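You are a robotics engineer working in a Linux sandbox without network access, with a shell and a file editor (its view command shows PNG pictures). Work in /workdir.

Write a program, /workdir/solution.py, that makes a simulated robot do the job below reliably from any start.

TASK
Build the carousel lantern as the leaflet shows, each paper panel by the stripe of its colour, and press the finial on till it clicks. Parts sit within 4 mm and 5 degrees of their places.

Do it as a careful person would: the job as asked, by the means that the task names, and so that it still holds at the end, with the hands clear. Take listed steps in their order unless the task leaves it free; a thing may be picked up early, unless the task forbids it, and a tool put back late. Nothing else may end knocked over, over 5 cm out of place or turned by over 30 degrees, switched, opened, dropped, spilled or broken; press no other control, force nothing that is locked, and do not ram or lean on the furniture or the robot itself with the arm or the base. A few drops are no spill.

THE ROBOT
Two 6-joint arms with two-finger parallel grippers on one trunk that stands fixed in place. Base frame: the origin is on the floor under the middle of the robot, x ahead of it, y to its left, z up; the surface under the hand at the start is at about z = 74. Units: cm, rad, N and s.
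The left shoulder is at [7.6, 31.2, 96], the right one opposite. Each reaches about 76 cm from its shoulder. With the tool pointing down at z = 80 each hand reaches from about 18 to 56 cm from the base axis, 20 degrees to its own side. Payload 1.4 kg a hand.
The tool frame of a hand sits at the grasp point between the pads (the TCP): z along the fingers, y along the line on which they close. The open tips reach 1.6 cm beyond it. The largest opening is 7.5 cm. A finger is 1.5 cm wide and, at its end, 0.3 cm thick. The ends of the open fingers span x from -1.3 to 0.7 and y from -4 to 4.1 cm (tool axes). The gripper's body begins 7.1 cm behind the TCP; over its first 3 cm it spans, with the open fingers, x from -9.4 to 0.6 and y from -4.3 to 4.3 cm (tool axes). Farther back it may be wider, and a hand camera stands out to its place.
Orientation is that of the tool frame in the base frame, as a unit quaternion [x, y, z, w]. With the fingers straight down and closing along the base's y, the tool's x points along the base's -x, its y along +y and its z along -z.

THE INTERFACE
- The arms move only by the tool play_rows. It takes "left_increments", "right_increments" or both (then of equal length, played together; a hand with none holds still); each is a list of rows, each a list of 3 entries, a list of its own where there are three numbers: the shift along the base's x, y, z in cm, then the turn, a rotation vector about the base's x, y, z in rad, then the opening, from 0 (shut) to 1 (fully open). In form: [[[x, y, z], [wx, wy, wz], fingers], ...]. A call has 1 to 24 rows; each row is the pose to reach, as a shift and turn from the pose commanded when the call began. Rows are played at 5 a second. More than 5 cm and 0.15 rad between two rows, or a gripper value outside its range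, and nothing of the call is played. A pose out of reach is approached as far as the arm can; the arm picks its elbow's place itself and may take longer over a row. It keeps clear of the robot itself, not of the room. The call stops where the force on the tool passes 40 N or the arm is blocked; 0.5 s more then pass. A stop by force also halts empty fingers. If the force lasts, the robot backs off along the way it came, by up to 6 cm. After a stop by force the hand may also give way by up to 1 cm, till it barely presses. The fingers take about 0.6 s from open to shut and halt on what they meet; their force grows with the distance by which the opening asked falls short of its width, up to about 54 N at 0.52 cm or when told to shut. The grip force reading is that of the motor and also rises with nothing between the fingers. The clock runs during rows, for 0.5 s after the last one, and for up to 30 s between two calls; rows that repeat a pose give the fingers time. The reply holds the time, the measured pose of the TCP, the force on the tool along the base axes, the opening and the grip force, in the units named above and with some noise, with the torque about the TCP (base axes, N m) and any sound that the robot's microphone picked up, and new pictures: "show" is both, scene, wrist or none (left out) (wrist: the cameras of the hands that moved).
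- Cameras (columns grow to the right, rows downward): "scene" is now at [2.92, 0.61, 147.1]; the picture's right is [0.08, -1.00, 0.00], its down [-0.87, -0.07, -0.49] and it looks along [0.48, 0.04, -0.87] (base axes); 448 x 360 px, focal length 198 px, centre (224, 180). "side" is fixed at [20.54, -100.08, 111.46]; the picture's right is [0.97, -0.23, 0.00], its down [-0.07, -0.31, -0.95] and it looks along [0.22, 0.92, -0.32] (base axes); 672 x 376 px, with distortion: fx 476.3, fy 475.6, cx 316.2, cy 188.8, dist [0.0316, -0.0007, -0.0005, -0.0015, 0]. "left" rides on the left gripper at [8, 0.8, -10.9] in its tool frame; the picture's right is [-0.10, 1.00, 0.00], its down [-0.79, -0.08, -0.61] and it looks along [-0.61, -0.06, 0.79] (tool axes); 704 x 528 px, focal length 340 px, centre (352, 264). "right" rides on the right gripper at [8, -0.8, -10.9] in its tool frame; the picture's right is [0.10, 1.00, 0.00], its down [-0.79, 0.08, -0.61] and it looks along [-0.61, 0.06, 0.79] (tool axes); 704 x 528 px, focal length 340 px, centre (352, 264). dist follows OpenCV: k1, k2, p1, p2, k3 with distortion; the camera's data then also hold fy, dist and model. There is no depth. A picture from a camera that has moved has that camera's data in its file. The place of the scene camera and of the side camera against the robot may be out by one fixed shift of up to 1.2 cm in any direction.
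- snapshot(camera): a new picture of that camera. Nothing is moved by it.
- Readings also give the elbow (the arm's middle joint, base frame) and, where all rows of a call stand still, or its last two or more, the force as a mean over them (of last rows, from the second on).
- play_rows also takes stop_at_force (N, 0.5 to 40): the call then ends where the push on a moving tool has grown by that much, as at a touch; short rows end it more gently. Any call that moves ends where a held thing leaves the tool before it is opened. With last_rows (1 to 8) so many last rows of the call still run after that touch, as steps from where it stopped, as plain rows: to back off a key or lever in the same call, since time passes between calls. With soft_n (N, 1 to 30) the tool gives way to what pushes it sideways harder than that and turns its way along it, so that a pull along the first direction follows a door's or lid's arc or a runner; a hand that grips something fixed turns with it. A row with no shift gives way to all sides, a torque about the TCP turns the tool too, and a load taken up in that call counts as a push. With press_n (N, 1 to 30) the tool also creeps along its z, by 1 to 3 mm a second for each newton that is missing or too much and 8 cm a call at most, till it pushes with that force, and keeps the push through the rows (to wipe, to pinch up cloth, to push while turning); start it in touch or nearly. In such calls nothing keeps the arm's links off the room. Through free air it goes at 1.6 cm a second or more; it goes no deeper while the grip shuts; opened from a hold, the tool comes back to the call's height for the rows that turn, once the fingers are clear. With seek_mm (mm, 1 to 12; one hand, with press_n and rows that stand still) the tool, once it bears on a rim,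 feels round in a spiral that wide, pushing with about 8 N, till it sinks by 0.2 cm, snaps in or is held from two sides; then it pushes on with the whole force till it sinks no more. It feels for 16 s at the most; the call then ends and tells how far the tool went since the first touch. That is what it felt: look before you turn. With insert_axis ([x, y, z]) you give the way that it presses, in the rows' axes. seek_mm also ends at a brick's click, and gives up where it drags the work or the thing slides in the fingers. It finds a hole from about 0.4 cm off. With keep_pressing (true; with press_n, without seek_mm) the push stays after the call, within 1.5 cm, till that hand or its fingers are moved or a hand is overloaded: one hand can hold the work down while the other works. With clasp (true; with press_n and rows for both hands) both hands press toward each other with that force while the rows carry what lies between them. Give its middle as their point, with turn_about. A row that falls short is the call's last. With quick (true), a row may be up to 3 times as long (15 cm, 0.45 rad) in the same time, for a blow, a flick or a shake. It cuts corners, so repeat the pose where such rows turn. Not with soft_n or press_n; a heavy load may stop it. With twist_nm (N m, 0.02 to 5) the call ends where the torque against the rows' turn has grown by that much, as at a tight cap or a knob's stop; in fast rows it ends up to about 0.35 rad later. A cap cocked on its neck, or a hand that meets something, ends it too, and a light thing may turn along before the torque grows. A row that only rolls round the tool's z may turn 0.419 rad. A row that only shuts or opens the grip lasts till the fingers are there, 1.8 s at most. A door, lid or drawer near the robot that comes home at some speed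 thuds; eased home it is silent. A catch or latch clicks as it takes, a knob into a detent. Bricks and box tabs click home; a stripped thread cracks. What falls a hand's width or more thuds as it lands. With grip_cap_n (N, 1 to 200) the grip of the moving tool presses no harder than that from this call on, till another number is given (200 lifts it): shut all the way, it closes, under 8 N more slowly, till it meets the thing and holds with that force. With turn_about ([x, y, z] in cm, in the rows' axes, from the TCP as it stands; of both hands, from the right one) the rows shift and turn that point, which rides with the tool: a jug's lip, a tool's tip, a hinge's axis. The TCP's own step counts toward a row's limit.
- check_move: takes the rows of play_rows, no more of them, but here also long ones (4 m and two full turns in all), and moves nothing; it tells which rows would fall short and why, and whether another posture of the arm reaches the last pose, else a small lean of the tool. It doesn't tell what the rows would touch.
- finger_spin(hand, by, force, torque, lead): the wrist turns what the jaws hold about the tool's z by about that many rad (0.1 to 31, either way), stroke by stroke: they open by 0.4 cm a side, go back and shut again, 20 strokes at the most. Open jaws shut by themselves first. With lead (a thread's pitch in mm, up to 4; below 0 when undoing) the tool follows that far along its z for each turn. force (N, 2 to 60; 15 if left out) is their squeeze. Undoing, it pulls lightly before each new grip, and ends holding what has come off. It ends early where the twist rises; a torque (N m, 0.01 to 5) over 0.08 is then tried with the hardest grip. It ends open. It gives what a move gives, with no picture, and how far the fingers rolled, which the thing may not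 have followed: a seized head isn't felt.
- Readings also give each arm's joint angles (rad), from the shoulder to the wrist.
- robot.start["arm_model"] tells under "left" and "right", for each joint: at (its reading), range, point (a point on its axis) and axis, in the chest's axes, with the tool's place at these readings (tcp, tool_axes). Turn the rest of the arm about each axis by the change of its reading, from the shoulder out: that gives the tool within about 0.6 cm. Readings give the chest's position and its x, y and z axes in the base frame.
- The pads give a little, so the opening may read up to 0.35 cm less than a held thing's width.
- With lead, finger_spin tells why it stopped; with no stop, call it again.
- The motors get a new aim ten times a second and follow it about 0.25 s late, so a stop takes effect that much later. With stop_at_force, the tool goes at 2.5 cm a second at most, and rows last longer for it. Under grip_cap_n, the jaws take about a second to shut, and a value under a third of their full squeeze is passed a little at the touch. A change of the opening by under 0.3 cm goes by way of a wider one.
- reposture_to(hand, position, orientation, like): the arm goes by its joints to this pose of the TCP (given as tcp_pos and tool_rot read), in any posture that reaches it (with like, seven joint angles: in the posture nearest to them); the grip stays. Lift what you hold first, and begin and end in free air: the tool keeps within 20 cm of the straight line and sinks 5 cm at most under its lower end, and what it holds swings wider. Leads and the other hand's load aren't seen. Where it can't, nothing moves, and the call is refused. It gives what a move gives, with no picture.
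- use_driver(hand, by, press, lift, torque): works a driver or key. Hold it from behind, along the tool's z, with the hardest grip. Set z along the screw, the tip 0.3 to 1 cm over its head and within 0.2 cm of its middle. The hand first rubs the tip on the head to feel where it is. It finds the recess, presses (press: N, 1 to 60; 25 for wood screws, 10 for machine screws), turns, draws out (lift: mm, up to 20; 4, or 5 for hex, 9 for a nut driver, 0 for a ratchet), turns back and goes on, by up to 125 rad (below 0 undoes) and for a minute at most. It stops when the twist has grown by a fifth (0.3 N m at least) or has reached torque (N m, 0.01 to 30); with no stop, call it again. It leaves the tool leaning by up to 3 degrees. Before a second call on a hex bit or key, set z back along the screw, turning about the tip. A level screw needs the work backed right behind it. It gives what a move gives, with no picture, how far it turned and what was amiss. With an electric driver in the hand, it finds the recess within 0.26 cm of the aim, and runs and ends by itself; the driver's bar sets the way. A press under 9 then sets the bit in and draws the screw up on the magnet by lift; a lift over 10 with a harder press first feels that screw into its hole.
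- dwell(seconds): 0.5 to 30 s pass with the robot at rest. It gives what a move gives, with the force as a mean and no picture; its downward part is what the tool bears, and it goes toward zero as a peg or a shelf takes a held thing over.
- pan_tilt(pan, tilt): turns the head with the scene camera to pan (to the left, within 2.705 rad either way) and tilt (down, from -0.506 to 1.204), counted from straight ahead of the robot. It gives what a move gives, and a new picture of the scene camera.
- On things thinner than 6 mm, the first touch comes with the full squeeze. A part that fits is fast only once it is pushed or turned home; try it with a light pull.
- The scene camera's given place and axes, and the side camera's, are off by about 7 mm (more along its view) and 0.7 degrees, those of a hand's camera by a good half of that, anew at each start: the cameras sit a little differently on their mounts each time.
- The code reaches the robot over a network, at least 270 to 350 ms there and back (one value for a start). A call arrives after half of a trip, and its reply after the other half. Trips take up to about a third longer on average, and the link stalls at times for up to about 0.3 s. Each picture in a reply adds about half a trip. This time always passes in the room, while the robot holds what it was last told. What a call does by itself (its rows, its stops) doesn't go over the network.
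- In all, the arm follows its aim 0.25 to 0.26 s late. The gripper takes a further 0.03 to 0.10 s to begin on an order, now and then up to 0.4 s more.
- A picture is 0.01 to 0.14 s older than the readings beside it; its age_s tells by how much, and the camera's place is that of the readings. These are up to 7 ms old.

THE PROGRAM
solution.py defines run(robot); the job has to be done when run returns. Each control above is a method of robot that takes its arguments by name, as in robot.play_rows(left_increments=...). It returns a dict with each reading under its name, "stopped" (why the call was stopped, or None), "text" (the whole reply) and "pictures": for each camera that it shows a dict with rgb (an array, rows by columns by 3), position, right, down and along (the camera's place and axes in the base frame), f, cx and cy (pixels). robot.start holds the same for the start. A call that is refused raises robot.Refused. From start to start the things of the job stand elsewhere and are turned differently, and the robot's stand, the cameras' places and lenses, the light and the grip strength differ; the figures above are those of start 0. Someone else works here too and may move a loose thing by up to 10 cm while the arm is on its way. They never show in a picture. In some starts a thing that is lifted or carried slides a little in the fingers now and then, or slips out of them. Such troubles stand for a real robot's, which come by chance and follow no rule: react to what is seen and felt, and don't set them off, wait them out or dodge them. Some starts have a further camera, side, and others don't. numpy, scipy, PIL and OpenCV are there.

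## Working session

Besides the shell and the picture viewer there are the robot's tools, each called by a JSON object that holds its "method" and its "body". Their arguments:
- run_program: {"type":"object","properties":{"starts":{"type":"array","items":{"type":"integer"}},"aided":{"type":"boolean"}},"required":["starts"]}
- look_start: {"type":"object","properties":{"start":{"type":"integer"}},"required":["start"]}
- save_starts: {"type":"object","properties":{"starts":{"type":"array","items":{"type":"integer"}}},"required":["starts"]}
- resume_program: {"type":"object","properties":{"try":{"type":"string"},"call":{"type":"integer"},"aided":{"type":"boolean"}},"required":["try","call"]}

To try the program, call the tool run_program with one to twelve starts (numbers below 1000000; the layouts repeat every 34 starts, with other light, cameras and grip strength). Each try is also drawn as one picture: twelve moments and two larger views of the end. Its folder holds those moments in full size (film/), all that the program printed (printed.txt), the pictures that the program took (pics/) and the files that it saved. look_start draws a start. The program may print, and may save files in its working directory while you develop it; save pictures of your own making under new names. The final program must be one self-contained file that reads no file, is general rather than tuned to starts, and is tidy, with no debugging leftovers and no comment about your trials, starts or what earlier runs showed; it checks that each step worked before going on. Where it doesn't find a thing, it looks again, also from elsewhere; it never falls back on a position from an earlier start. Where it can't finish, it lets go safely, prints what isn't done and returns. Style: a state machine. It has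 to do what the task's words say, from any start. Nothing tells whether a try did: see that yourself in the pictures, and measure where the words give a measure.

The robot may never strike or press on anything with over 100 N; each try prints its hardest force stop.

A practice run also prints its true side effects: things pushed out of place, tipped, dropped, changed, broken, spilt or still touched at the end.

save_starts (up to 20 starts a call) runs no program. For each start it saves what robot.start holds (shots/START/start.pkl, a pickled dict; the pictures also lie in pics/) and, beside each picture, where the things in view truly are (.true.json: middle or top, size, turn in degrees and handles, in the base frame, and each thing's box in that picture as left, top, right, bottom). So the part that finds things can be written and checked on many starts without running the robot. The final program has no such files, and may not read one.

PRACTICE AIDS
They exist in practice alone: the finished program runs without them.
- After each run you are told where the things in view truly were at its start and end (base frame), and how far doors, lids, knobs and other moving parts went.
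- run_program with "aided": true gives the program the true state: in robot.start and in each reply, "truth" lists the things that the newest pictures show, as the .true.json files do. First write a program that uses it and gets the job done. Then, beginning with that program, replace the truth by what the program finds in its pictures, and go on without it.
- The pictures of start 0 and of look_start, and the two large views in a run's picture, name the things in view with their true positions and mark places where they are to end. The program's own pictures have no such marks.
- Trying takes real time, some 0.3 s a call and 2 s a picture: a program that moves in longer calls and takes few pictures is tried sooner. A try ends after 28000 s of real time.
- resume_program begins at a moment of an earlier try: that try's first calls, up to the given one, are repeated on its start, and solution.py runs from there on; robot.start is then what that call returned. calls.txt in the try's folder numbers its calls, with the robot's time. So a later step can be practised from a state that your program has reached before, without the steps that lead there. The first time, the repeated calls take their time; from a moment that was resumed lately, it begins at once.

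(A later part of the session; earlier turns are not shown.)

View /workdir/runs/015_start24/film.png

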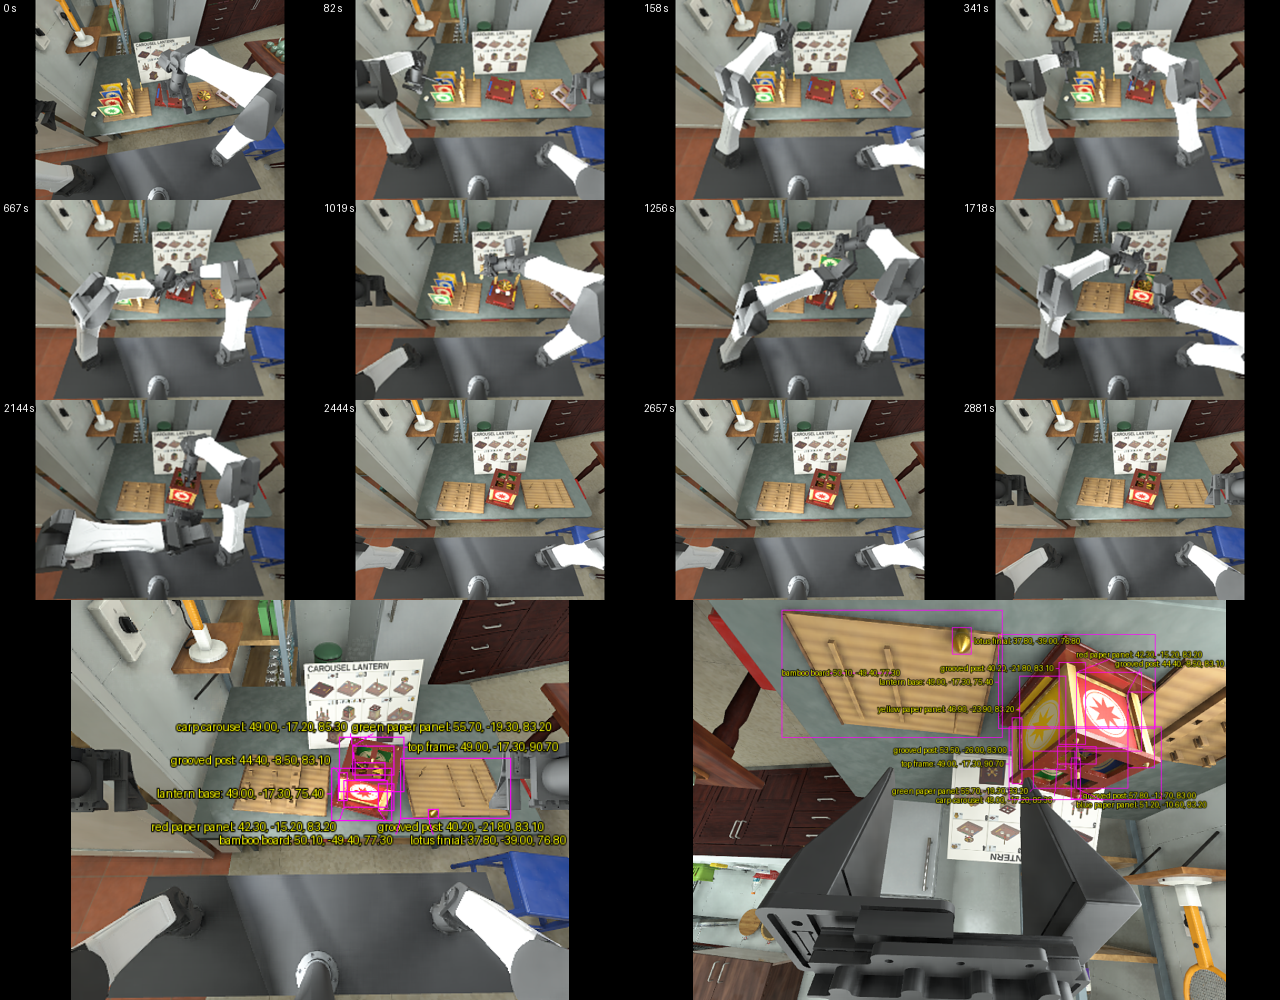

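```bash
cd /workdir; wc -l src/*.py; cat src/job.py
```

```text
   365 src/arm.py
   207 src/choice.py
    37 src/debug.py
    17 src/ex1.py
    29 src/ex10.py
    31 src/ex2.py
    22 src/ex3.py
    15 src/ex4.py
    18 src/ex5.py
    67 src/ex6.py
    76 src/ex7.py
    38 src/ex8.py
   103 src/ex9.py
    49 src/explore_lib.py
   135 src/geom.py
   290 src/job.py
    92 src/kin.py
   507 src/parts.py
   211 src/plan.py
   335 src/shapes.py
   520 src/skills.py
    19 src/truth.py
   349 src/vision.py
   149 src/world.py
  3681 total


# ---------------------------------------------------------------- the job, as a state machine

State = enum.Enum("State", "SURVEY CHOOSE FIND MAKE_WAY TAKE PASS_ON BRING FIT SEAT CLICK RELEASE CHECK "
                           "DRAW_NEAR TIDY INSPECT RECOVER SET_DOWN GIVE_UP PARK DONE")
PATIENCE = 7.0      # the setbacks allowed for one part
TRIES = 6           # the tries at a hole before the part is lifted and viewed anew


class Job:
    """Each state is a method that does one step, checks it, and gives the next state."""

    def __init__(self, robot):
        self.rig = Rig(robot)
        self.kit = Kit(self.rig)
        self.hands = Hands(self.kit)
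        self.search = Search(self.hands)
        self.part, self.sought, self.plan = None, None, None
        self.arms, self.goal, self.slack, self.tries = [], None, 0.0, 0
        self.is_surveyed, self.searched = False, set()
        self.setbacks = collections.Counter()
        self.trouble = None

    def run(self):
        state = State.SURVEY
        while state is not State.DONE:
            log('==', state.name, self.part and self.part.name, 'cpu', _time.process_time())  #D
            try:
                state = getattr(self, state.name.lower())()
            except Exception as trouble:
                log('TROUBLE', repr(trouble) if isinstance(trouble, Trouble) else _tb.format_exc())  #D
                state = self.after_trouble(state, trouble)
        self.report()

    def after_trouble(self, state, trouble):
        if state in (State.GIVE_UP, State.PARK):
            return State.PARK if state is State.GIVE_UP else State.DONE
        self.trouble = trouble
        self.setbacks[self.part] += 0.4 if isinstance(trouble, Changed) else 1.0
        return State.RECOVER if self.setbacks[self.part] < PATIENCE else State.GIVE_UP

    def holder(self):
        return next((arm for arm in self.rig.arms if arm.held is not None), None)

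    def has_clicked(self):
        return self.part is self.kit.finial and self.rig.has_clicked

    def report(self):
        left = [part.name for part in self.kit.to_do()]
        if left:
            print("Not done: %s (%s)." % (", ".join(left), self.trouble))
        else:
            print("The lantern is built and the finial has clicked.")
        if self.rack_is_off():
            print("Not done: the rack is not back in its place.")

    def rack_is_off(self):
        rack = self.kit.rack
        return rack.is_known() and distance(rack.slid @ rack.pose(), rack.pose()) > 2.5

    # ---- getting ready

    def survey(self):
        if not self.search.overview():
            raise Trouble("the base or the rack is not found")
        self.search.calibrate()
        if not self.search.read_rack():
            self.search.find(self.kit.rack)
            raise Trouble("the rack is not seen clearly")
        self.is_surveyed = True
        return State.CHOOSE

    def choose(self):
        """Picks the next part, the hand for it and the grip."""
        kit = self.kit
        parts = kit.next_parts()
        if not parts:
            return State.TIDY
        if self.part not in parts:
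            self.part = parts[0]
        missing = [thing for thing in (kit.base, kit.rack) if thing.is_missed]
        missing += [thing for thing in kit.loose() if isinstance(thing, Part) and thing not in self.searched
                    and (not thing.is_known() or thing.hint or (thing in parts and not thing.is_sure()))]
        missing += [part for part in parts if not part.is_known() or part.hint or part.is_missed]
        if missing:
            self.sought = missing[0]
            return State.FIND
        parts = sorted(parts, key=lambda part: (part is not self.part or not self.setbacks[part], part.pose()[0, 3]))
        for part in parts:
            cost, *plan = Placing(part, part.next_places()).best_pick()
            log('pick', part.name, cost, plan and plan[0].hand)  #D
            if cost < math.inf:
                self.part, self.plan = part, plan
                return State.TAKE
        self.part = parts[0]
        return State.MAKE_WAY

    def find(self):
        self.searched.add(self.sought)
        if not self.search.find(self.sought) and (self.sought in self.kit.next_parts() or self.sought.is_missed):
            self.setbacks[self.part] += 2.0
            raise Trouble("the %s is not found" % self.sought.name)
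        return State.CHOOSE

    def make_way(self):
        """No hand can do the part as things stand: the rack or the base is slid a little."""
        kit, part = self.kit, self.part
        if Placing(part, part.next_places()).least_cost() == math.inf:
            carrier, goal = kit.base, best_slide(kit.base, lambda: hardest_placing(kit), 5.0)
        else:
            carrier, goal = kit.rack, best_slide(kit.rack, lambda: Placing(part, part.next_places()).best_pick()[0], 8.0)
        if goal is None:
            part.is_missed = True
            raise Trouble("no hand can bring the %s to its place" % part.name)
        self.setbacks[part] += 0.4
        self.hands.drag(carrier, goal)
        return State.CHOOSE if self.setbacks[part] < PATIENCE else State.GIVE_UP

    def draw_near(self):
        """With the spindle as a handle, draws the base to where all the rest can be placed."""
        goal = best_slide(self.kit.base, lambda: hardest_placing(self.kit), 5.0)
        if goal is not None:
            self.hands.drag(self.kit.base, goal)
        return State.CHOOSE

    # ---- one part

    def take(self):
        arm, hold = self.plan
        self.hands.take(arm, self.part, hold)
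        return State.BRING

    def bring(self):
        arm, part = self.holder(), self.part
        placing, hold = Placing(part, part.next_places()), inv(part.local)
        for self.slack in (0.0, 0.05, 0.5, 1.0):
            cost, goal = placing.direct(arm, hold, self.slack)
            if cost < math.inf:
                break
        way = placing.best_way([(0.0, arm, hold)], (cost,))
        log('way', cost, way[0], len(way), 'slack', self.slack)  #D
        if len(way) > 1:
            self.plan = way[3:]
            return State.PASS_ON
        if cost == math.inf:
            return State.SET_DOWN
        self.arms, self.goal = self.hands.bring(arm, goal, self.slack)
        self.tries, self.rig.has_clicked = 0, False
        return State.FIT

    def pass_on(self):
        self.setbacks[self.part] += 0.3
        self.hands.pass_on(self.holder(), *self.plan)
        return State.BRING if self.setbacks[self.part] < PATIENCE else State.GIVE_UP

    def fit(self):
        """One try at getting the part's tips into their place."""
        arm, part = self.arms[0], self.part
        way = part.ways_in[self.tries % len(part.ways_in)]
        if way == "lean" and self.hands.can_lean(arm, self.goal):
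            self.goal = self.hands.lean_in(self.arms, self.goal)
        else:
            offset = 0.1 * (self.tries > 1) * rot_z(RANDOM.uniform(0.0, 2 * math.pi))[0]
            self.goal = self.hands.lower_in(self.arms, self.goal, "stir" if way == "lean" else way, offset)
        log('>> FIT', way, part.name, show(inv(self.goal @ pose(part.entry * UP) @ part.mouth) @ part.pose() @ part.mouth), np.array(part.over(self.goal)))  #D
        if part.is_in(self.goal) or self.has_clicked():
            return State.SEAT
        self.tries += 1
        if self.tries == TRIES:
            raise Trouble("the %s does not go into its place" % part.name)
        self.hands.lift_out(arm, self.goal, 1.2 - 0.3 * self.slack)
        self.kit.world.loosen(part, SLIDE, arm.tool)
        return State.FIT

    def seat(self):
        """Lowers the part to the bottom of its place, a few centimetres at a time."""
        arm, part = self.arms[0], self.part
        low = part.heights(self.slack)[0]
        height = part.over(self.goal)[1] - low
        aim = height - 3.2 if height > 4.0 else -0.2
        self.hands.carry(arm, [shifted(self.goal, (low + aim) * UP)], 0.5 if height > 4.0 else 0.3)
        self.goal = self.hands.measure(self.arms, self.goal)
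        if part is self.kit.finial:
            return State.CLICK
        if aim < 0.0 and part.over(self.goal)[1] > low + 0.25:
            arm.press(part.local, 3.0)
            self.goal = self.hands.measure(self.arms, self.goal)
        aside, now = part.over(self.goal)
        log('>> SEAT', part.name, show(inv(self.goal) @ part.pose()), aside, now, np.array(arm.reply[arm.hand + '_contact_force']))  #D
        if aside > 0.6 or now - low > (height - 1.0 if aim > 0.0 else 0.45):
            raise Trouble("the %s sticks on its way down" % part.name)
        return State.SEAT if aim > 0.0 else State.RELEASE

    def click(self):
        for force in (4.0, 8.0, 12.0, 17.0):
            if not self.has_clicked():
                self.arms[0].press(self.part.local, force)
        if not self.has_clicked():
            raise Trouble("the finial does not click")
        return State.RELEASE

    def release(self):
        self.hands.let_go(self.arms[0], self.kit.base)
        return State.CHECK

    def check(self):
        """Sees whether the part stays in its place with the hand away."""
        part = self.part
        found = [self.hands.look(arm, *part.bearers(), part)[part] for arm in self.arms]
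        for azimuth in (-0.7, 0.7):
            if not (any(found) and part.is_right()):
                found.append(self.search.close_look(part, part.middle(), liking(azimuth, 40 * DEGREE))[1])
        log('>> CHECK', part.name, found, show(inv(part.nearest_place(part.pose())) @ part.pose()))  #D
        if not self.has_clicked() and not (any(found) and part.is_right()):
            part.is_missed = not any(found)
            raise Trouble("the %s does not sit right" % part.name)
        self.kit.fix(part)
        return State.DRAW_NEAR if part is self.kit.spindle else State.CHOOSE

    # ---- the end

    def tidy(self):
        """Slides the rack back, if it was drawn far."""
        rack, self.part = self.kit.rack, None
        if not self.rack_is_off():
            return State.INSPECT
        if not self.search.find(rack):
            raise Trouble("the rack is not found")
        goals = [between(rack.pose(), inv(rack.slid) @ rack.pose(), share) for share in (1.0, 0.85, 0.7, 0.55)]
        goal = next((T for T in goals if can_slide(rack, T) and best_handle(rack, T)[0] < math.inf), None)
        if goal is None:
            return State.INSPECT
        self.setbacks[None] += 1.0
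        self.hands.drag(rack, goal)
        return State.TIDY if self.setbacks[None] < PATIENCE else State.INSPECT

    def inspect(self):
        """A last look at the whole lantern, from both sides."""
        kit = self.kit
        parts = [part for part in kit.panels + [kit.frame, kit.finial] if part.is_placed]
        for arm in self.rig.arms:
            wish = liking(-0.8 * SIDE[arm.hand], 60 * DEGREE)
            picture, _ = self.search.view(arm, around(kit.base.pose()[:3, 3] + 10 * UP, 8.0), 34.0, wish, kit.base)
            for part in parts if picture is not None else ():
                picture.locate(part)
            self.hands.rest(arm)
        for part in parts:
            log('>> END', part.name, show(inv(part.nearest_place(part.pose())) @ part.pose()))  #D
            if not part.is_right():
                part.is_placed, self.trouble = False, "it has shifted since it was placed"
        return State.PARK

    def recover(self):
        if self.has_clicked():
            self.kit.fix(self.part)
            return State.CHOOSE if self.holder() is None else State.RELEASE
        for arm in self.rig.arms:
            self.hands.come_clear(arm)
        if not self.is_surveyed:
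            return State.SURVEY
        return State.CHOOSE if self.holder() is None else State.BRING

    def set_down(self):
        """The part is of no use in this grip: it is laid down, to be taken anew."""
        self.setbacks[self.part] += 1.0
        self.hands.set_down(self.holder())
        return State.CHOOSE if self.setbacks[self.part] < PATIENCE else State.GIVE_UP

    def give_up(self):
        """Lets go of all, as gently as can be."""
        hands = self.hands
        if self.has_clicked() and self.holder() is not None:
            hands.let_go(self.holder(), self.kit.base)
        for arm, step in itertools.product(self.rig.arms, (hands.come_clear, hands.set_down, hands.put_down_here)):
            if arm.held is not None or step == hands.come_clear:
                with contextlib.suppress(Trouble):
                    step(arm)
        if self.is_surveyed and self.part is not None and self.part not in (self.kit.spindle, self.kit.frame): log('SKIP', self.part.name); [s.remove(self.part) for s in self.kit.steps if self.part in s and s.__class__ is list]; self.part = None; return State.CHOOSE  #D
        return State.PARK

    def park(self):
        for arm in self.rig.arms:
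            self.hands.rest(arm)
        return State.DONE


def run(robot):
    robot = instrument(robot)  #D
    Job(robot).run()
```

```bash
cd /workdir; cat src/skills.py
```

```text
# ---------------------------------------------------------------- what the hands can do

ON_PART = np.array([0.2, 0.1, 0.15, 0.03, 0.05, 0.04])      # how well the open fingers are set, in the tool's axes
SQUEEZE = (0.06, 0.12, 0.06, 0.02, 0.02, 0.02)              # how a part shifts when the fingers shut on it
SETTLING = (0.08, 0.08, 0.15, 0.015, 0.015, 0.015)          # how a part shifts when it is let go
CLEAR = 0.6             # the height over a rim at which a part is lined up
GLANCE = 9.0            # this far from its goal a hand looks whether all is still as it was
MOVED = 0.8             # a thing that is off by more has been moved
VAGUE = 0.035           # a part whose tips are less sure than this is viewed from another side
LEAN, LEAN_BACK = 0.1, 0.26


class Trouble(Exception):
    """A step did not work out."""


class Changed(Trouble):
    """Things are not as they were when the step was planned."""


class Hands:
    """Moving, looking, taking and putting."""

    def __init__(self, kit):
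        self.kit, self.rig, self.world = kit, kit.rig, kit.world

    # ---- moving

    @staticmethod
    def path(arm, q):
        room = Room.now(arm)
        way = room.route(arm.joints, q) if room.gap(q) > -0.1 else None
        log('  path', arm.hand, way and len(way), 'gap', room.gap(q), 'from', room.gap(arm.joints))  #D
        return way and room.paced(way)

    def follow(self, arm, path, rest=1):
        if not arm.follow(path, rest):
            raise Trouble("the %s arm was stopped on its way" % arm.hand)
        self.check_grip(arm)

    def go(self, arm, q, is_wary=False):
        """Takes the arm to a posture by a free way; the other arm makes room if it has to."""
        path = self.path(arm, q)
        if path is None and self.rig.other(arm).held is None:
            self.rest(self.rig.other(arm))
            path = self.path(arm, q)
        if path is None:
            raise Trouble("the %s arm finds no way" % arm.hand)
        goal = arm.tool_at(q)
        far = max([0] + [k + 1 for k, point in enumerate(path) if distance(arm.tool_at(point), goal) > GLANCE])
        if is_wary and far > 2:
            self.follow(arm, path[:far])
            self.keep_watch(arm, *self.kit.loose_near(goal[:3, 3]))
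            path = path[far:]
        self.follow(arm, path, 2)

    def rest(self, arm, aside=False):
        """Takes an arm up and out of the way: beside the trunk, or even out of the head's sight."""
        side = SIDE[arm.hand]
        tool = pose((13, 53 * side, 101), down(1.2 * side, 0.2)) if aside else pose((24, 38 * side, 108), down(0.0, 0.5))
        path = self.path(arm, arm.joints_for(tool)) if distance(tool, arm.tool) > 2.0 else None
        if path is not None:
            self.follow(arm, path)

    def make_room(self, arm, *tools):
        """Sends the other arm away if it is near any of these poses."""
        partner = self.rig.other(arm)
        joints = [q for q in map(arm.joints_for, tools) if q is not None]
        if partner.held is None and any(balls_gap(arm.balls(q), partner.balls()) < 3.0 for q in joints):
            self.rest(partner)

    @staticmethod
    def withdraw(arm, opening=None):
        arm.glide([Room(arm, opening).way_out(arm.tool)], 0.9)

    def spread(self, arm, width):
        """Sets the opening of an empty hand, where there is room for that."""
        if abs(width - arm.grip) > 0.3:
            if width > arm.grip and Room(arm, width).gap(arm.joints) < 0.4:
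                self.withdraw(arm, width)
            arm.fingers(width)

    def carry(self, arm, poses, step, free=False):
        """Takes the held part along straight lines through these poses."""
        if not arm.glide([T @ inv(arm.held.local) for T in poses], step, free):
            raise Trouble("the %s cannot be moved on" % arm.held.name)
        self.check_grip(arm)

    # ---- looking

    def look(self, arm, *things):
        """Measures things with the arm's camera; tells for each whether it is there, or None if it is out of sight."""
        picture = self.rig.look(arm)
        return {thing: self.kit.spot(picture, thing) for thing in things}

    def keep_watch(self, arm, *things):
        """The same, while a plan relies on the loose things staying where they are."""
        before = {thing: thing.pose() for thing in things if thing in self.kit.loose()}
        found = self.look(arm, *things)
        for thing, T in before.items():
            if np.abs(thing.all_balls(thing.pose()) - thing.all_balls(T)).max() > MOVED:
                raise Changed("the %s has moved" % thing.name)
        return found

    def watch(self, arm, points, reach, wish, tools):
        """Sets the free hand's camera on the held part, out of the way of these poses of the hand that holds it."""
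        watcher = self.rig.other(arm)
        joints = [q for q in map(arm.joints_for, tools) if q is not None]
        busy = np.vstack([arm.balls(q) for q in joints + [arm.joints]]) + [0, 0, 0, 1.2]
        self.spread(watcher, OPEN)
        q = best_view(watcher, points, reach, wish, [arm.held], busy)
        path = None if q is None else self.path(watcher, q)
        if path is None:
            log('NO WATCH')  #D
            self.make_room(arm, *tools)
            return []
        self.follow(watcher, path, 2)
        return [watcher]

    def watch_tips(self, arm, goal):
        """The same, to see the part go into its place, across the direction in which that is least sure."""
        part = arm.held
        tool, tips = goal @ inv(part.local), apply(goal, part.tips) + part.entry * UP
        points = np.vstack([around(tip + height * UP, 0.8) for tip in tips for height in (0.2, 2.0)])
        tools = [tool, backed_off(tool, 7.0), shifted(tool, (part.entry + HOVER) * UP)]
        return self.watch(arm, points, 18.0 + np.linalg.norm(tips[0] - tips.mean(0)), across(part.vagueness()[1]), tools)

    def view_flank(self, arm):
        """Measures the held part from the side, which the hand's own camera cannot do."""
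        part, ahead = arm.held, arm.tool[:3, 1]
        points = apply(part.pose(), part.balls[::1 + len(part.balls) // 12, :3])
        for watcher in self.watch(arm, points, 24.0, lambda *way: 7.0 * (1.0 - (ray_of(*way) @ ahead) ** 2), []):
            self.look(watcher, part)
        self.look(arm, part)

    # ---- taking

    def check_grip(self, arm):
        part = arm.held
        if part is not None and arm.opening < 0.5 * part.width:
            arm.held = None
            part.forget()
            raise Trouble("the %s has slipped out of the fingers" % part.name)

    def reach_round(self, arm, part, hold):
        """Sets the open fingers round a part that stands, lies or is held by the other hand."""
        opening, planned = part.width + part.spare, part.pose() @ hold
        things = [part.parent, part] if isinstance(part.parent, Body) else [part]
        is_passed = isinstance(part.parent, Arm)
        before = Room(arm, opening, partner=None if is_passed else NOBODY).way_out(planned)
        self.make_room(arm, planned, before)
        self.spread(arm, opening)
        self.go(arm, arm.joints_for(before), not is_passed)
        found = self.look(arm, *things)
        if not any(found.values()) or (found[part] is False and not part.is_stowed):
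            things[-1 if not part.is_stowed else 0].is_missed = not is_passed
            raise Trouble("the %s is not seen where it was" % part.name)
        tool = part.pose() @ hold
        if distance(tool, planned) > 1.5 or angle(tool, planned) > 0.15:
            raise Changed("the %s has moved" % part.name)
        if not arm.glide([backed_off(tool, distance(before, planned) - 1.0), tool], 0.8):
            raise Trouble("the hand does not get to the " + part.name)
        self.keep_watch(arm, *things)
        arm.settle(HERE, part.pose() @ hold, ON_PART, tries=4)
        log('set', show(inv(part.pose() @ hold) @ arm.tool))  #D
        if not arm.is_at(HERE, part.pose() @ hold, 3.2 * ON_PART):
            raise Trouble("the fingers do not get round the " + part.name)

    def grip(self, arm, part, hold):
        part.bad_holds.append(part.pose() @ hold)
        try:
            self.reach_round(arm, part, hold)
        except Changed:
            part.bad_holds.pop()
            raise
        arm.fingers(0.0, part.force)
        log('grip', part.name, arm.opening, arm.reply[arm.hand + '_grasp_force'])  #D
        if not max(0.5 * part.width, part.width - 0.45) < arm.opening < part.width + 0.3:
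            raise Trouble("the fingers have missed the " + part.name)
        part.bad_holds.pop()

    def take(self, arm, part, hold):
        """Grips a part and lifts it free, or takes it over from the other hand."""
        self.grip(arm, part, hold)
        giver, lift = self.rig.other(arm), part.rise()
        is_passed = giver.held is part
        if is_passed:
            giver.fingers(part.width + part.spare)
            giver.held = None
        else:
            part.home = part.pose()
        self.world.attach(part, arm)
        arm.held, part.is_stowed = part, False
        self.world.loosen(part, SQUEEZE, arm.tool)
        self.look(arm, part)
        if is_passed:
            self.withdraw(giver)
        else:
            self.carry(arm, [shifted(part.pose(), lift * UP)], 0.5)
        self.world.loosen(part, SLIDE, arm.tool)
        self.world.loosen(part, SQUEEZE, arm.tool)
        part.come_square(arm)
        self.look(arm, part)
        log('held', show(inv(hold) @ inv(part.local)))  #D

    def pass_on(self, giver, new_hold, meeting):
        part = giver.held
        self.make_room(giver, meeting @ inv(part.local))
        self.go(giver, giver.joints_for(meeting @ inv(part.local)))
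        self.world.loosen(part, SLIDE, giver.tool)
        self.view_flank(giver)
        self.take(self.rig.other(giver), part, new_hold)

    def drag(self, carrier, goal):
        """Slides the rack or the base over the table, by something that sits in it."""
        cost, *way = best_handle(carrier, goal)
        if cost == math.inf:
            raise Trouble("there is nothing to slide the %s by" % carrier.name)
        arm, handle, hold = way
        self.make_room(arm, goal @ handle.local @ hold)
        self.grip(arm, handle, hold)
        hold, lead = inv(carrier.pose()) @ arm.tool, np.zeros(3)
        for _ in range(3):
            start = carrier.pose()
            has_gone = arm.glide([shifted(goal @ hold, lead)], 0.4, free=False)
            turn = rot_z(yaw_of(arm.tool @ inv(hold)))
            carrier.local = pose([*(arm.tool[:3, 3] - turn @ hold[:3, 3])[:2], start[2, 3]], turn)
            self.world.covariance[carrier.slots, carrier.slots] += carrier.on_the_level(0.4, 0.04, carrier.wobble)
            self.look(arm, carrier)
            carrier.slid = carrier.pose() @ inv(start) @ carrier.slid
            lead += goal[:3, 3] - carrier.pose()[:3, 3]
            log('dragged', carrier.name, show(inv(goal) @ carrier.pose()), np.array(arm.reply[arm.hand + '_contact_force']))  #D
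            if not has_gone or distance(carrier.pose(), goal) < 0.6 or np.linalg.norm(lead) > 3.0:
                break
        arm.relax()
        arm.fingers(handle.width + handle.spare)
        self.withdraw(arm)
        self.world.covariance[carrier.slots, carrier.slots] += carrier.on_the_level(0.2, 0.02, carrier.wobble)
        if not self.look(arm, carrier)[carrier]:
            carrier.is_missed = True

    # ---- putting

    def measure(self, arms, goal):
        """Looks at the held part and its place; gives the place as it is now known."""
        part = arms[0].held
        for arm in reversed(arms):
            self.keep_watch(arm, *part.bearers(), part)
        self.check_grip(arms[0])
        return part.nearest_place(goal)

    def bring(self, arm, goal, slack):
        """Brings the held part over its place; gives the arms that see it, and the place."""
        part, hold = arm.held, inv(arm.held.local)
        low, high = (shifted(goal, height * UP) @ hold for height in part.heights(slack))
        self.make_room(arm, low, high)
        self.go(arm, arm.joints_for(high), True)
        self.world.loosen(part, SLIDE, arm.tool)
        goal = self.measure([arm], goal)
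        arms = [arm] + self.watch_tips(arm, goal)
        goal = self.measure(arms, goal)
        if distance(hold, inv(part.local)) > 0.6 or angle(hold, inv(part.local)) > 0.08:
            raise Changed("the %s has slid in the fingers" % part.name)
        return arms, goal

    def line_up(self, arms, goal, lead):
        """Sets the part's mouth on the arc that leads down to the rim of its place."""
        arm, part = arms[0], arms[0].held
        above = pose(part.entry * UP) @ lead
        self.carry(arm, [shifted(goal @ above, -CLEAR * arm.fall(part.local @ part.mouth))], 0.5, True)
        for k in range(3):
            goal = self.measure(arms, goal)
            log('  vague', 10 * part.vagueness()[0])  #D
            if k == 0 and part.vagueness()[0] > VAGUE:
                arms[1:] = self.watch_tips(arm, goal)
                goal = self.measure(arms, goal)
                log('  vague again', 10 * part.vagueness()[0])  #D
            target = part.local @ part.mouth, goal @ above @ part.mouth, part.aim, CLEAR
            log('  lined', 10 * (arm.miss(*target)[0] * part.aim)[:3], np.degrees((arm.miss(*target)[0] * part.aim)[3:]))  #D
            if arm.is_at(*target):
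                break
            arm.settle(*target)
        return goal

    def lower_in(self, arms, goal, way, offset):
        """Lowers the part on to its place's rim and on, straight or with a small search; the soft arm gives way."""
        arm, part = arms[0], arms[0].held
        goal = self.line_up(arms, goal, pose(offset))
        point, side = part.local @ part.mouth, goal[:3, 0]
        touch = arm.fall(point) * ((part.pose() @ part.mouth)[2, 3] - (goal @ part.mouth)[2, 3] - part.entry + 0.3)
        if way == "stir":
            spiral = [(0.1 + 0.02 * k) * rot_z(2.4 * k) @ side - (0.1 + 0.05 * k) * UP for k in range(10)]
            arm.feel(point, [touch, touch, *(touch + spiral), touch - UP], 0.6)
        elif way == "rock":
            swings = [0.25 * (-1) ** k * side - 0.17 * (k + 1) * UP for k in range(3)]
            arm.feel(point, [touch, touch, *(touch + swings), touch - 0.8 * UP], 0.25)
        else:
            arm.feel(point, [touch, touch - 0.6 * UP])
        return self.measure(arms, goal)

    def lean_in(self, arms, goal):
        """Dips one corner of a square tenon into its hole, then draws it into the hole's corner."""
        arm, part = arms[0], arms[0].held
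        toward = unit(np.sign(goal[:3, :3].T @ (shoulder(arm.hand) - goal[:3, 3])) * [1.0, 1.0, 0.0])
        corner = part.mouth @ pose(0.85 * toward)

        def leaning(lean, back):
            return pose(-back * toward) @ corner @ pose(turn=rot(lean * np.cross(UP, toward))) @ inv(corner)

        goal = self.line_up(arms, goal, leaning(LEAN, LEAN_BACK))
        steps = ((0.5, LEAN, LEAN_BACK), (0.6, LEAN, -0.2), (1.1, 0.5 * LEAN, -0.1))
        self.carry(arm, [goal @ pose((part.entry - depth) * UP) @ leaning(*how) for depth, *how in steps], 0.15)
        return self.measure(arms, goal)

    def can_lean(self, arm, goal):
        """Whether the arm has room to lean the held part a little toward itself."""
        part = arm.held
        axis = np.cross(UP, unit((shoulder(arm.hand) - goal[:3, 3]) * [1.0, 1.0, 0.0]))
        tool = pose(goal[:3, 3] + part.entry * UP, rot(LEAN * axis) @ goal[:3, :3]) @ inv(part.local)
        return effort(Room(arm), tool, shifted(tool, -UP), shifted(tool, UP)) < math.inf

    def lift_out(self, arm, goal, clearance):
        """Lifts the held part straight up until its tips are this far over the rim."""
        part = arm.held
        lowest = (apply(part.pose(), part.tips) - apply(goal, part.tips))[:, 2].min()
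        if lowest < part.entry + clearance - 0.3:
            self.carry(arm, [shifted(part.pose(), (part.entry + clearance - lowest) * UP)], 0.4)

    def let_go(self, arm, parent):
        part = arm.held
        arm.relax()
        arm.fingers(part.width + part.spare / 2)
        self.world.attach(part, parent)
        arm.held = None
        self.world.loosen(part, SETTLING)
        self.withdraw(arm)

    def set_down(self, arm):
        """Lays the held part on a free spot of the table or, failing that, back where it was taken."""
        part, hold = arm.held, inv(arm.held.local)
        others, points = self.kit.beside(part), self.kit.grid(6.0)
        points = points[np.argsort(np.linalg.norm(points - arm.tool[:3, 3], axis=1))[:40]]
        spots = [T for T in self.kit.resting_poses(part, part.rests[-1][::4], points)
                 if others.gap(moved_balls(shifted(T, UP), part.balls)) > 0.7]
        homes = [part.home] if isinstance(part, Panel) else []      # lying flat, a panel gives the fingers no hold
        cost, *goal = Placing(part, homes).direct(arm, hold, 0.1)
        if cost == math.inf:
            cost, *goal = Placing(part, spots).direct(arm, hold, 0.1)
        goal = goal[0] if cost < math.inf else part.home
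        above = shifted(goal, (part.lift + 1.0) * UP)
        self.make_room(arm, goal @ hold, above @ hold)
        self.go(arm, arm.joints_for(above @ hold), True)
        arm.settle(part.local, above, part.aim)
        arm.glide([goal @ hold], 0.4, free=False)
        self.let_go(arm, None)
        part.is_missed = True

    def put_down_here(self, arm):
        """Lowers the held part straight on to whatever is under it."""
        room = Room.now(arm)
        free = itertools.takewhile(lambda T: room.gap_at(T) > -0.1, (shifted(arm.tool, -0.5 * k * UP) for k in range(80)))
        arm.glide([arm.tool, *free][-1:], 0.6, free=False)
        self.let_go(arm, None)

    def come_clear(self, arm):
        """Gets a hand out of whatever it was doing."""
        part = arm.held
        if part is not None:
            self.check_grip(arm)
            for goal in part.places():
                if np.hypot(*(part.pose() - goal)[:2, 3]) < 3.0 and tilt_of(part.pose()) < 0.4:
                    self.lift_out(arm, goal, HOVER)
        elif arm.grip == 0.0:
            arm.relax()
            arm.fingers(arm.opening + 2.0)
            self.withdraw(arm)
        elif Room(arm).gap(arm.joints) < SAFE - 0.3:
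            self.withdraw(arm)


# ---------------------------------------------------------------- looking for things

HEAD_POSES = ((0.0, 1.05), (0.4, 0.95), (-0.4, 0.95))
BASE_VIEWS = ((34, -45, 40), (27, -85, 45), (27, -10, 35))      # distance, azimuth of the left camera, slant


class Search:
    """The looking round with the head and with the hands' cameras."""

    def __init__(self, hands):
        self.hands, self.kit, self.rig = hands, hands.kit, hands.rig

    def from_above(self, pan, tilt):
        for arm in self.rig.arms:
            self.hands.rest(arm, aside=True)
        self.rig.call("pan_tilt", pan=pan, tilt=tilt)
        return self.rig.look_from_above()

    def view(self, arm, points, reach, wish, thing):
        """Takes a picture of some points from well above the table, and measures the thing and all that is loose."""
        self.hands.spread(arm, OPEN)
        q = best_view(arm, points, reach, wish, [thing], lowest=TABLE_Z + 10)
        path = None if q is None else self.hands.path(arm, q)
        if path is None:
            return None, None
        self.hands.follow(arm, path, 2)
        picture = self.rig.look(arm)
        loose = self.kit.loose()
        found = {other: self.kit.spot(picture, other) for other in loose + [thing] * (thing not in loose)}
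        return picture, found[thing]

    def close_look(self, thing, point, wish):
        """The same, by whichever hand is nearer."""
        size = float(np.clip(np.abs(thing.balls[:, :2]).max(), 1.8, 9.0))
        for arm in sorted(self.rig.arms, key=lambda arm: -SIDE[arm.hand] * point[1]):
            if arm.held is None:
                self.hands.make_room(arm, pose(point + 12 * UP, down(0.0, 0.5)))
                picture, found = self.view(arm, around(point, size), 20.0 + 1.3 * size, wish, thing)
                if picture is not None:
                    return picture, found
        return None, None

    def overview(self):
        """Finds the big things with the head; true once the base and the rack are known."""
        kit = self.kit
        for pan, tilt in HEAD_POSES:
            picture = self.from_above(pan, tilt)
            for thing in (kit.base, kit.rack, kit.leaflet, kit.table, kit.tray, kit.frame):
                if not thing.is_known():
                    kit.discover(picture, thing)
            if all(thing.is_known() for thing in (kit.base, kit.rack, kit.table)):
                break
        return all(thing.is_known() or self.find(thing) for thing in (kit.base, kit.rack))

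    def calibrate(self):
        """Each hand sees the base from three sides, which tells how far off its arm and its camera are."""
        base = self.kit.base
        for arm in self.rig.arms:
            for reach, azimuth, slant in BASE_VIEWS:
                wish = liking(azimuth * SIDE[arm.hand] * DEGREE, slant * DEGREE)
                self.view(arm, around(base.pose()[:3, 3], 8.0), reach, wish, base)
            self.hands.rest(arm)

    def read_rack(self):
        """Measures the rack and tells the panels in it apart."""
        rack = self.kit.rack
        for azimuth in (-0.3, 0.4, -0.9):
            picture, found = self.close_look(rack, rack.pose()[:3, 3] + 3 * UP, liking(azimuth, 40 * DEGREE))
            if found:
                self.kit.sort_panels(picture)
                return True
        return False

    def leads(self, thing, chances):
        """Where to look for a thing: where it was, where the head sees colours like its own, and where it may hide."""
        if thing.is_known() or thing.last_seen is not None:
            yield thing.middle() if thing.is_known() else thing.last_seen
        picture = self.from_above(*HEAD_POSES[0])
        chances.rule_out(picture, 0.15)
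        if self.kit.discover(picture, thing):
            yield thing.middle()
        for k, T in itertools.zip_longest(range(14), self.kit.guesses(picture, thing)[:4]):
            if T is not None and chances.is_open(thing.middle(T)):
                yield thing.middle(T)
            yield from [chances.best_spot()] * (k > 0)

    def bear_out(self, thing):
        """Views a thing from other sides until its pose is sure; false if it is not borne out."""
        rays = [] if thing.hint is None else [thing.hint[1]]
        for slant in (30, 50, 35, 55):
            if not thing.is_sure():
                picture, found = self.close_look(thing, thing.middle(), unlike(rays, slant * DEGREE))
                if found is False:
                    return False
                rays += [] if picture is None else [unit(thing.middle() - picture.camera.pose()[:3, 3])]
        return thing.hint is None

    def find(self, thing):
        """Follows the leads until the thing is found."""
        chances = Chances(self.kit, thing)
        for point in self.leads(thing, chances):
            log('find', thing.name, np.array(point))  #D
            picture, found = self.close_look(thing, point, unlike([]))
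            if found and self.bear_out(thing):
                thing.is_missed = False
                return True
            if (found is not None or thing.hint) and thing.is_known() and isinstance(thing, Part):
                thing.forget()
            chances.note_try(point)
            if picture is not None:
                chances.rule_out(picture, 0.1 ** picture.overlooks(chances.points))
        return False


class Chances:
    """How likely a thing that is not found is to be at each free spot of the table."""

    def __init__(self, kit, thing):
        self.thing, self.points = thing, kit.free_spots(thing, 3.0)
        middle, radius = (kit.usual_place(thing), 34.0) if thing.last_seen is None else (thing.last_seen, 14.0)
        reach = cdist(self.points, [shoulder(hand) for hand in HANDS]).min(1)
        self.weights = 1.0 / (1.0 + (cdist(self.points, [middle])[:, 0] / radius) ** 6 + (reach / 74.0) ** 40)
        self.tried = []

    def rule_out(self, picture, factors):
        corners = np.vstack([around(point, 1.2) for point in self.points])
        seen = picture.frames(corners) & ~picture.hidden(corners, self.thing)
        self.weights *= np.where(seen.reshape(-1, 5).mean(1) > 0.7, factors, 1.0)

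    def note_try(self, point):
        self.tried.append(point)
        self.weights[np.linalg.norm(self.points - point, axis=1) < 5.0] *= 0.3

    def is_open(self, point):
        return all(np.linalg.norm(point - other) > 4.0 for other in self.tried)

    def best_spot(self):
        return self.points[(self.weights ** 0.5 * (np.exp(-np.square(cdist(self.points, self.points) / 9.0)) @ self.weights)).argmax()]
```

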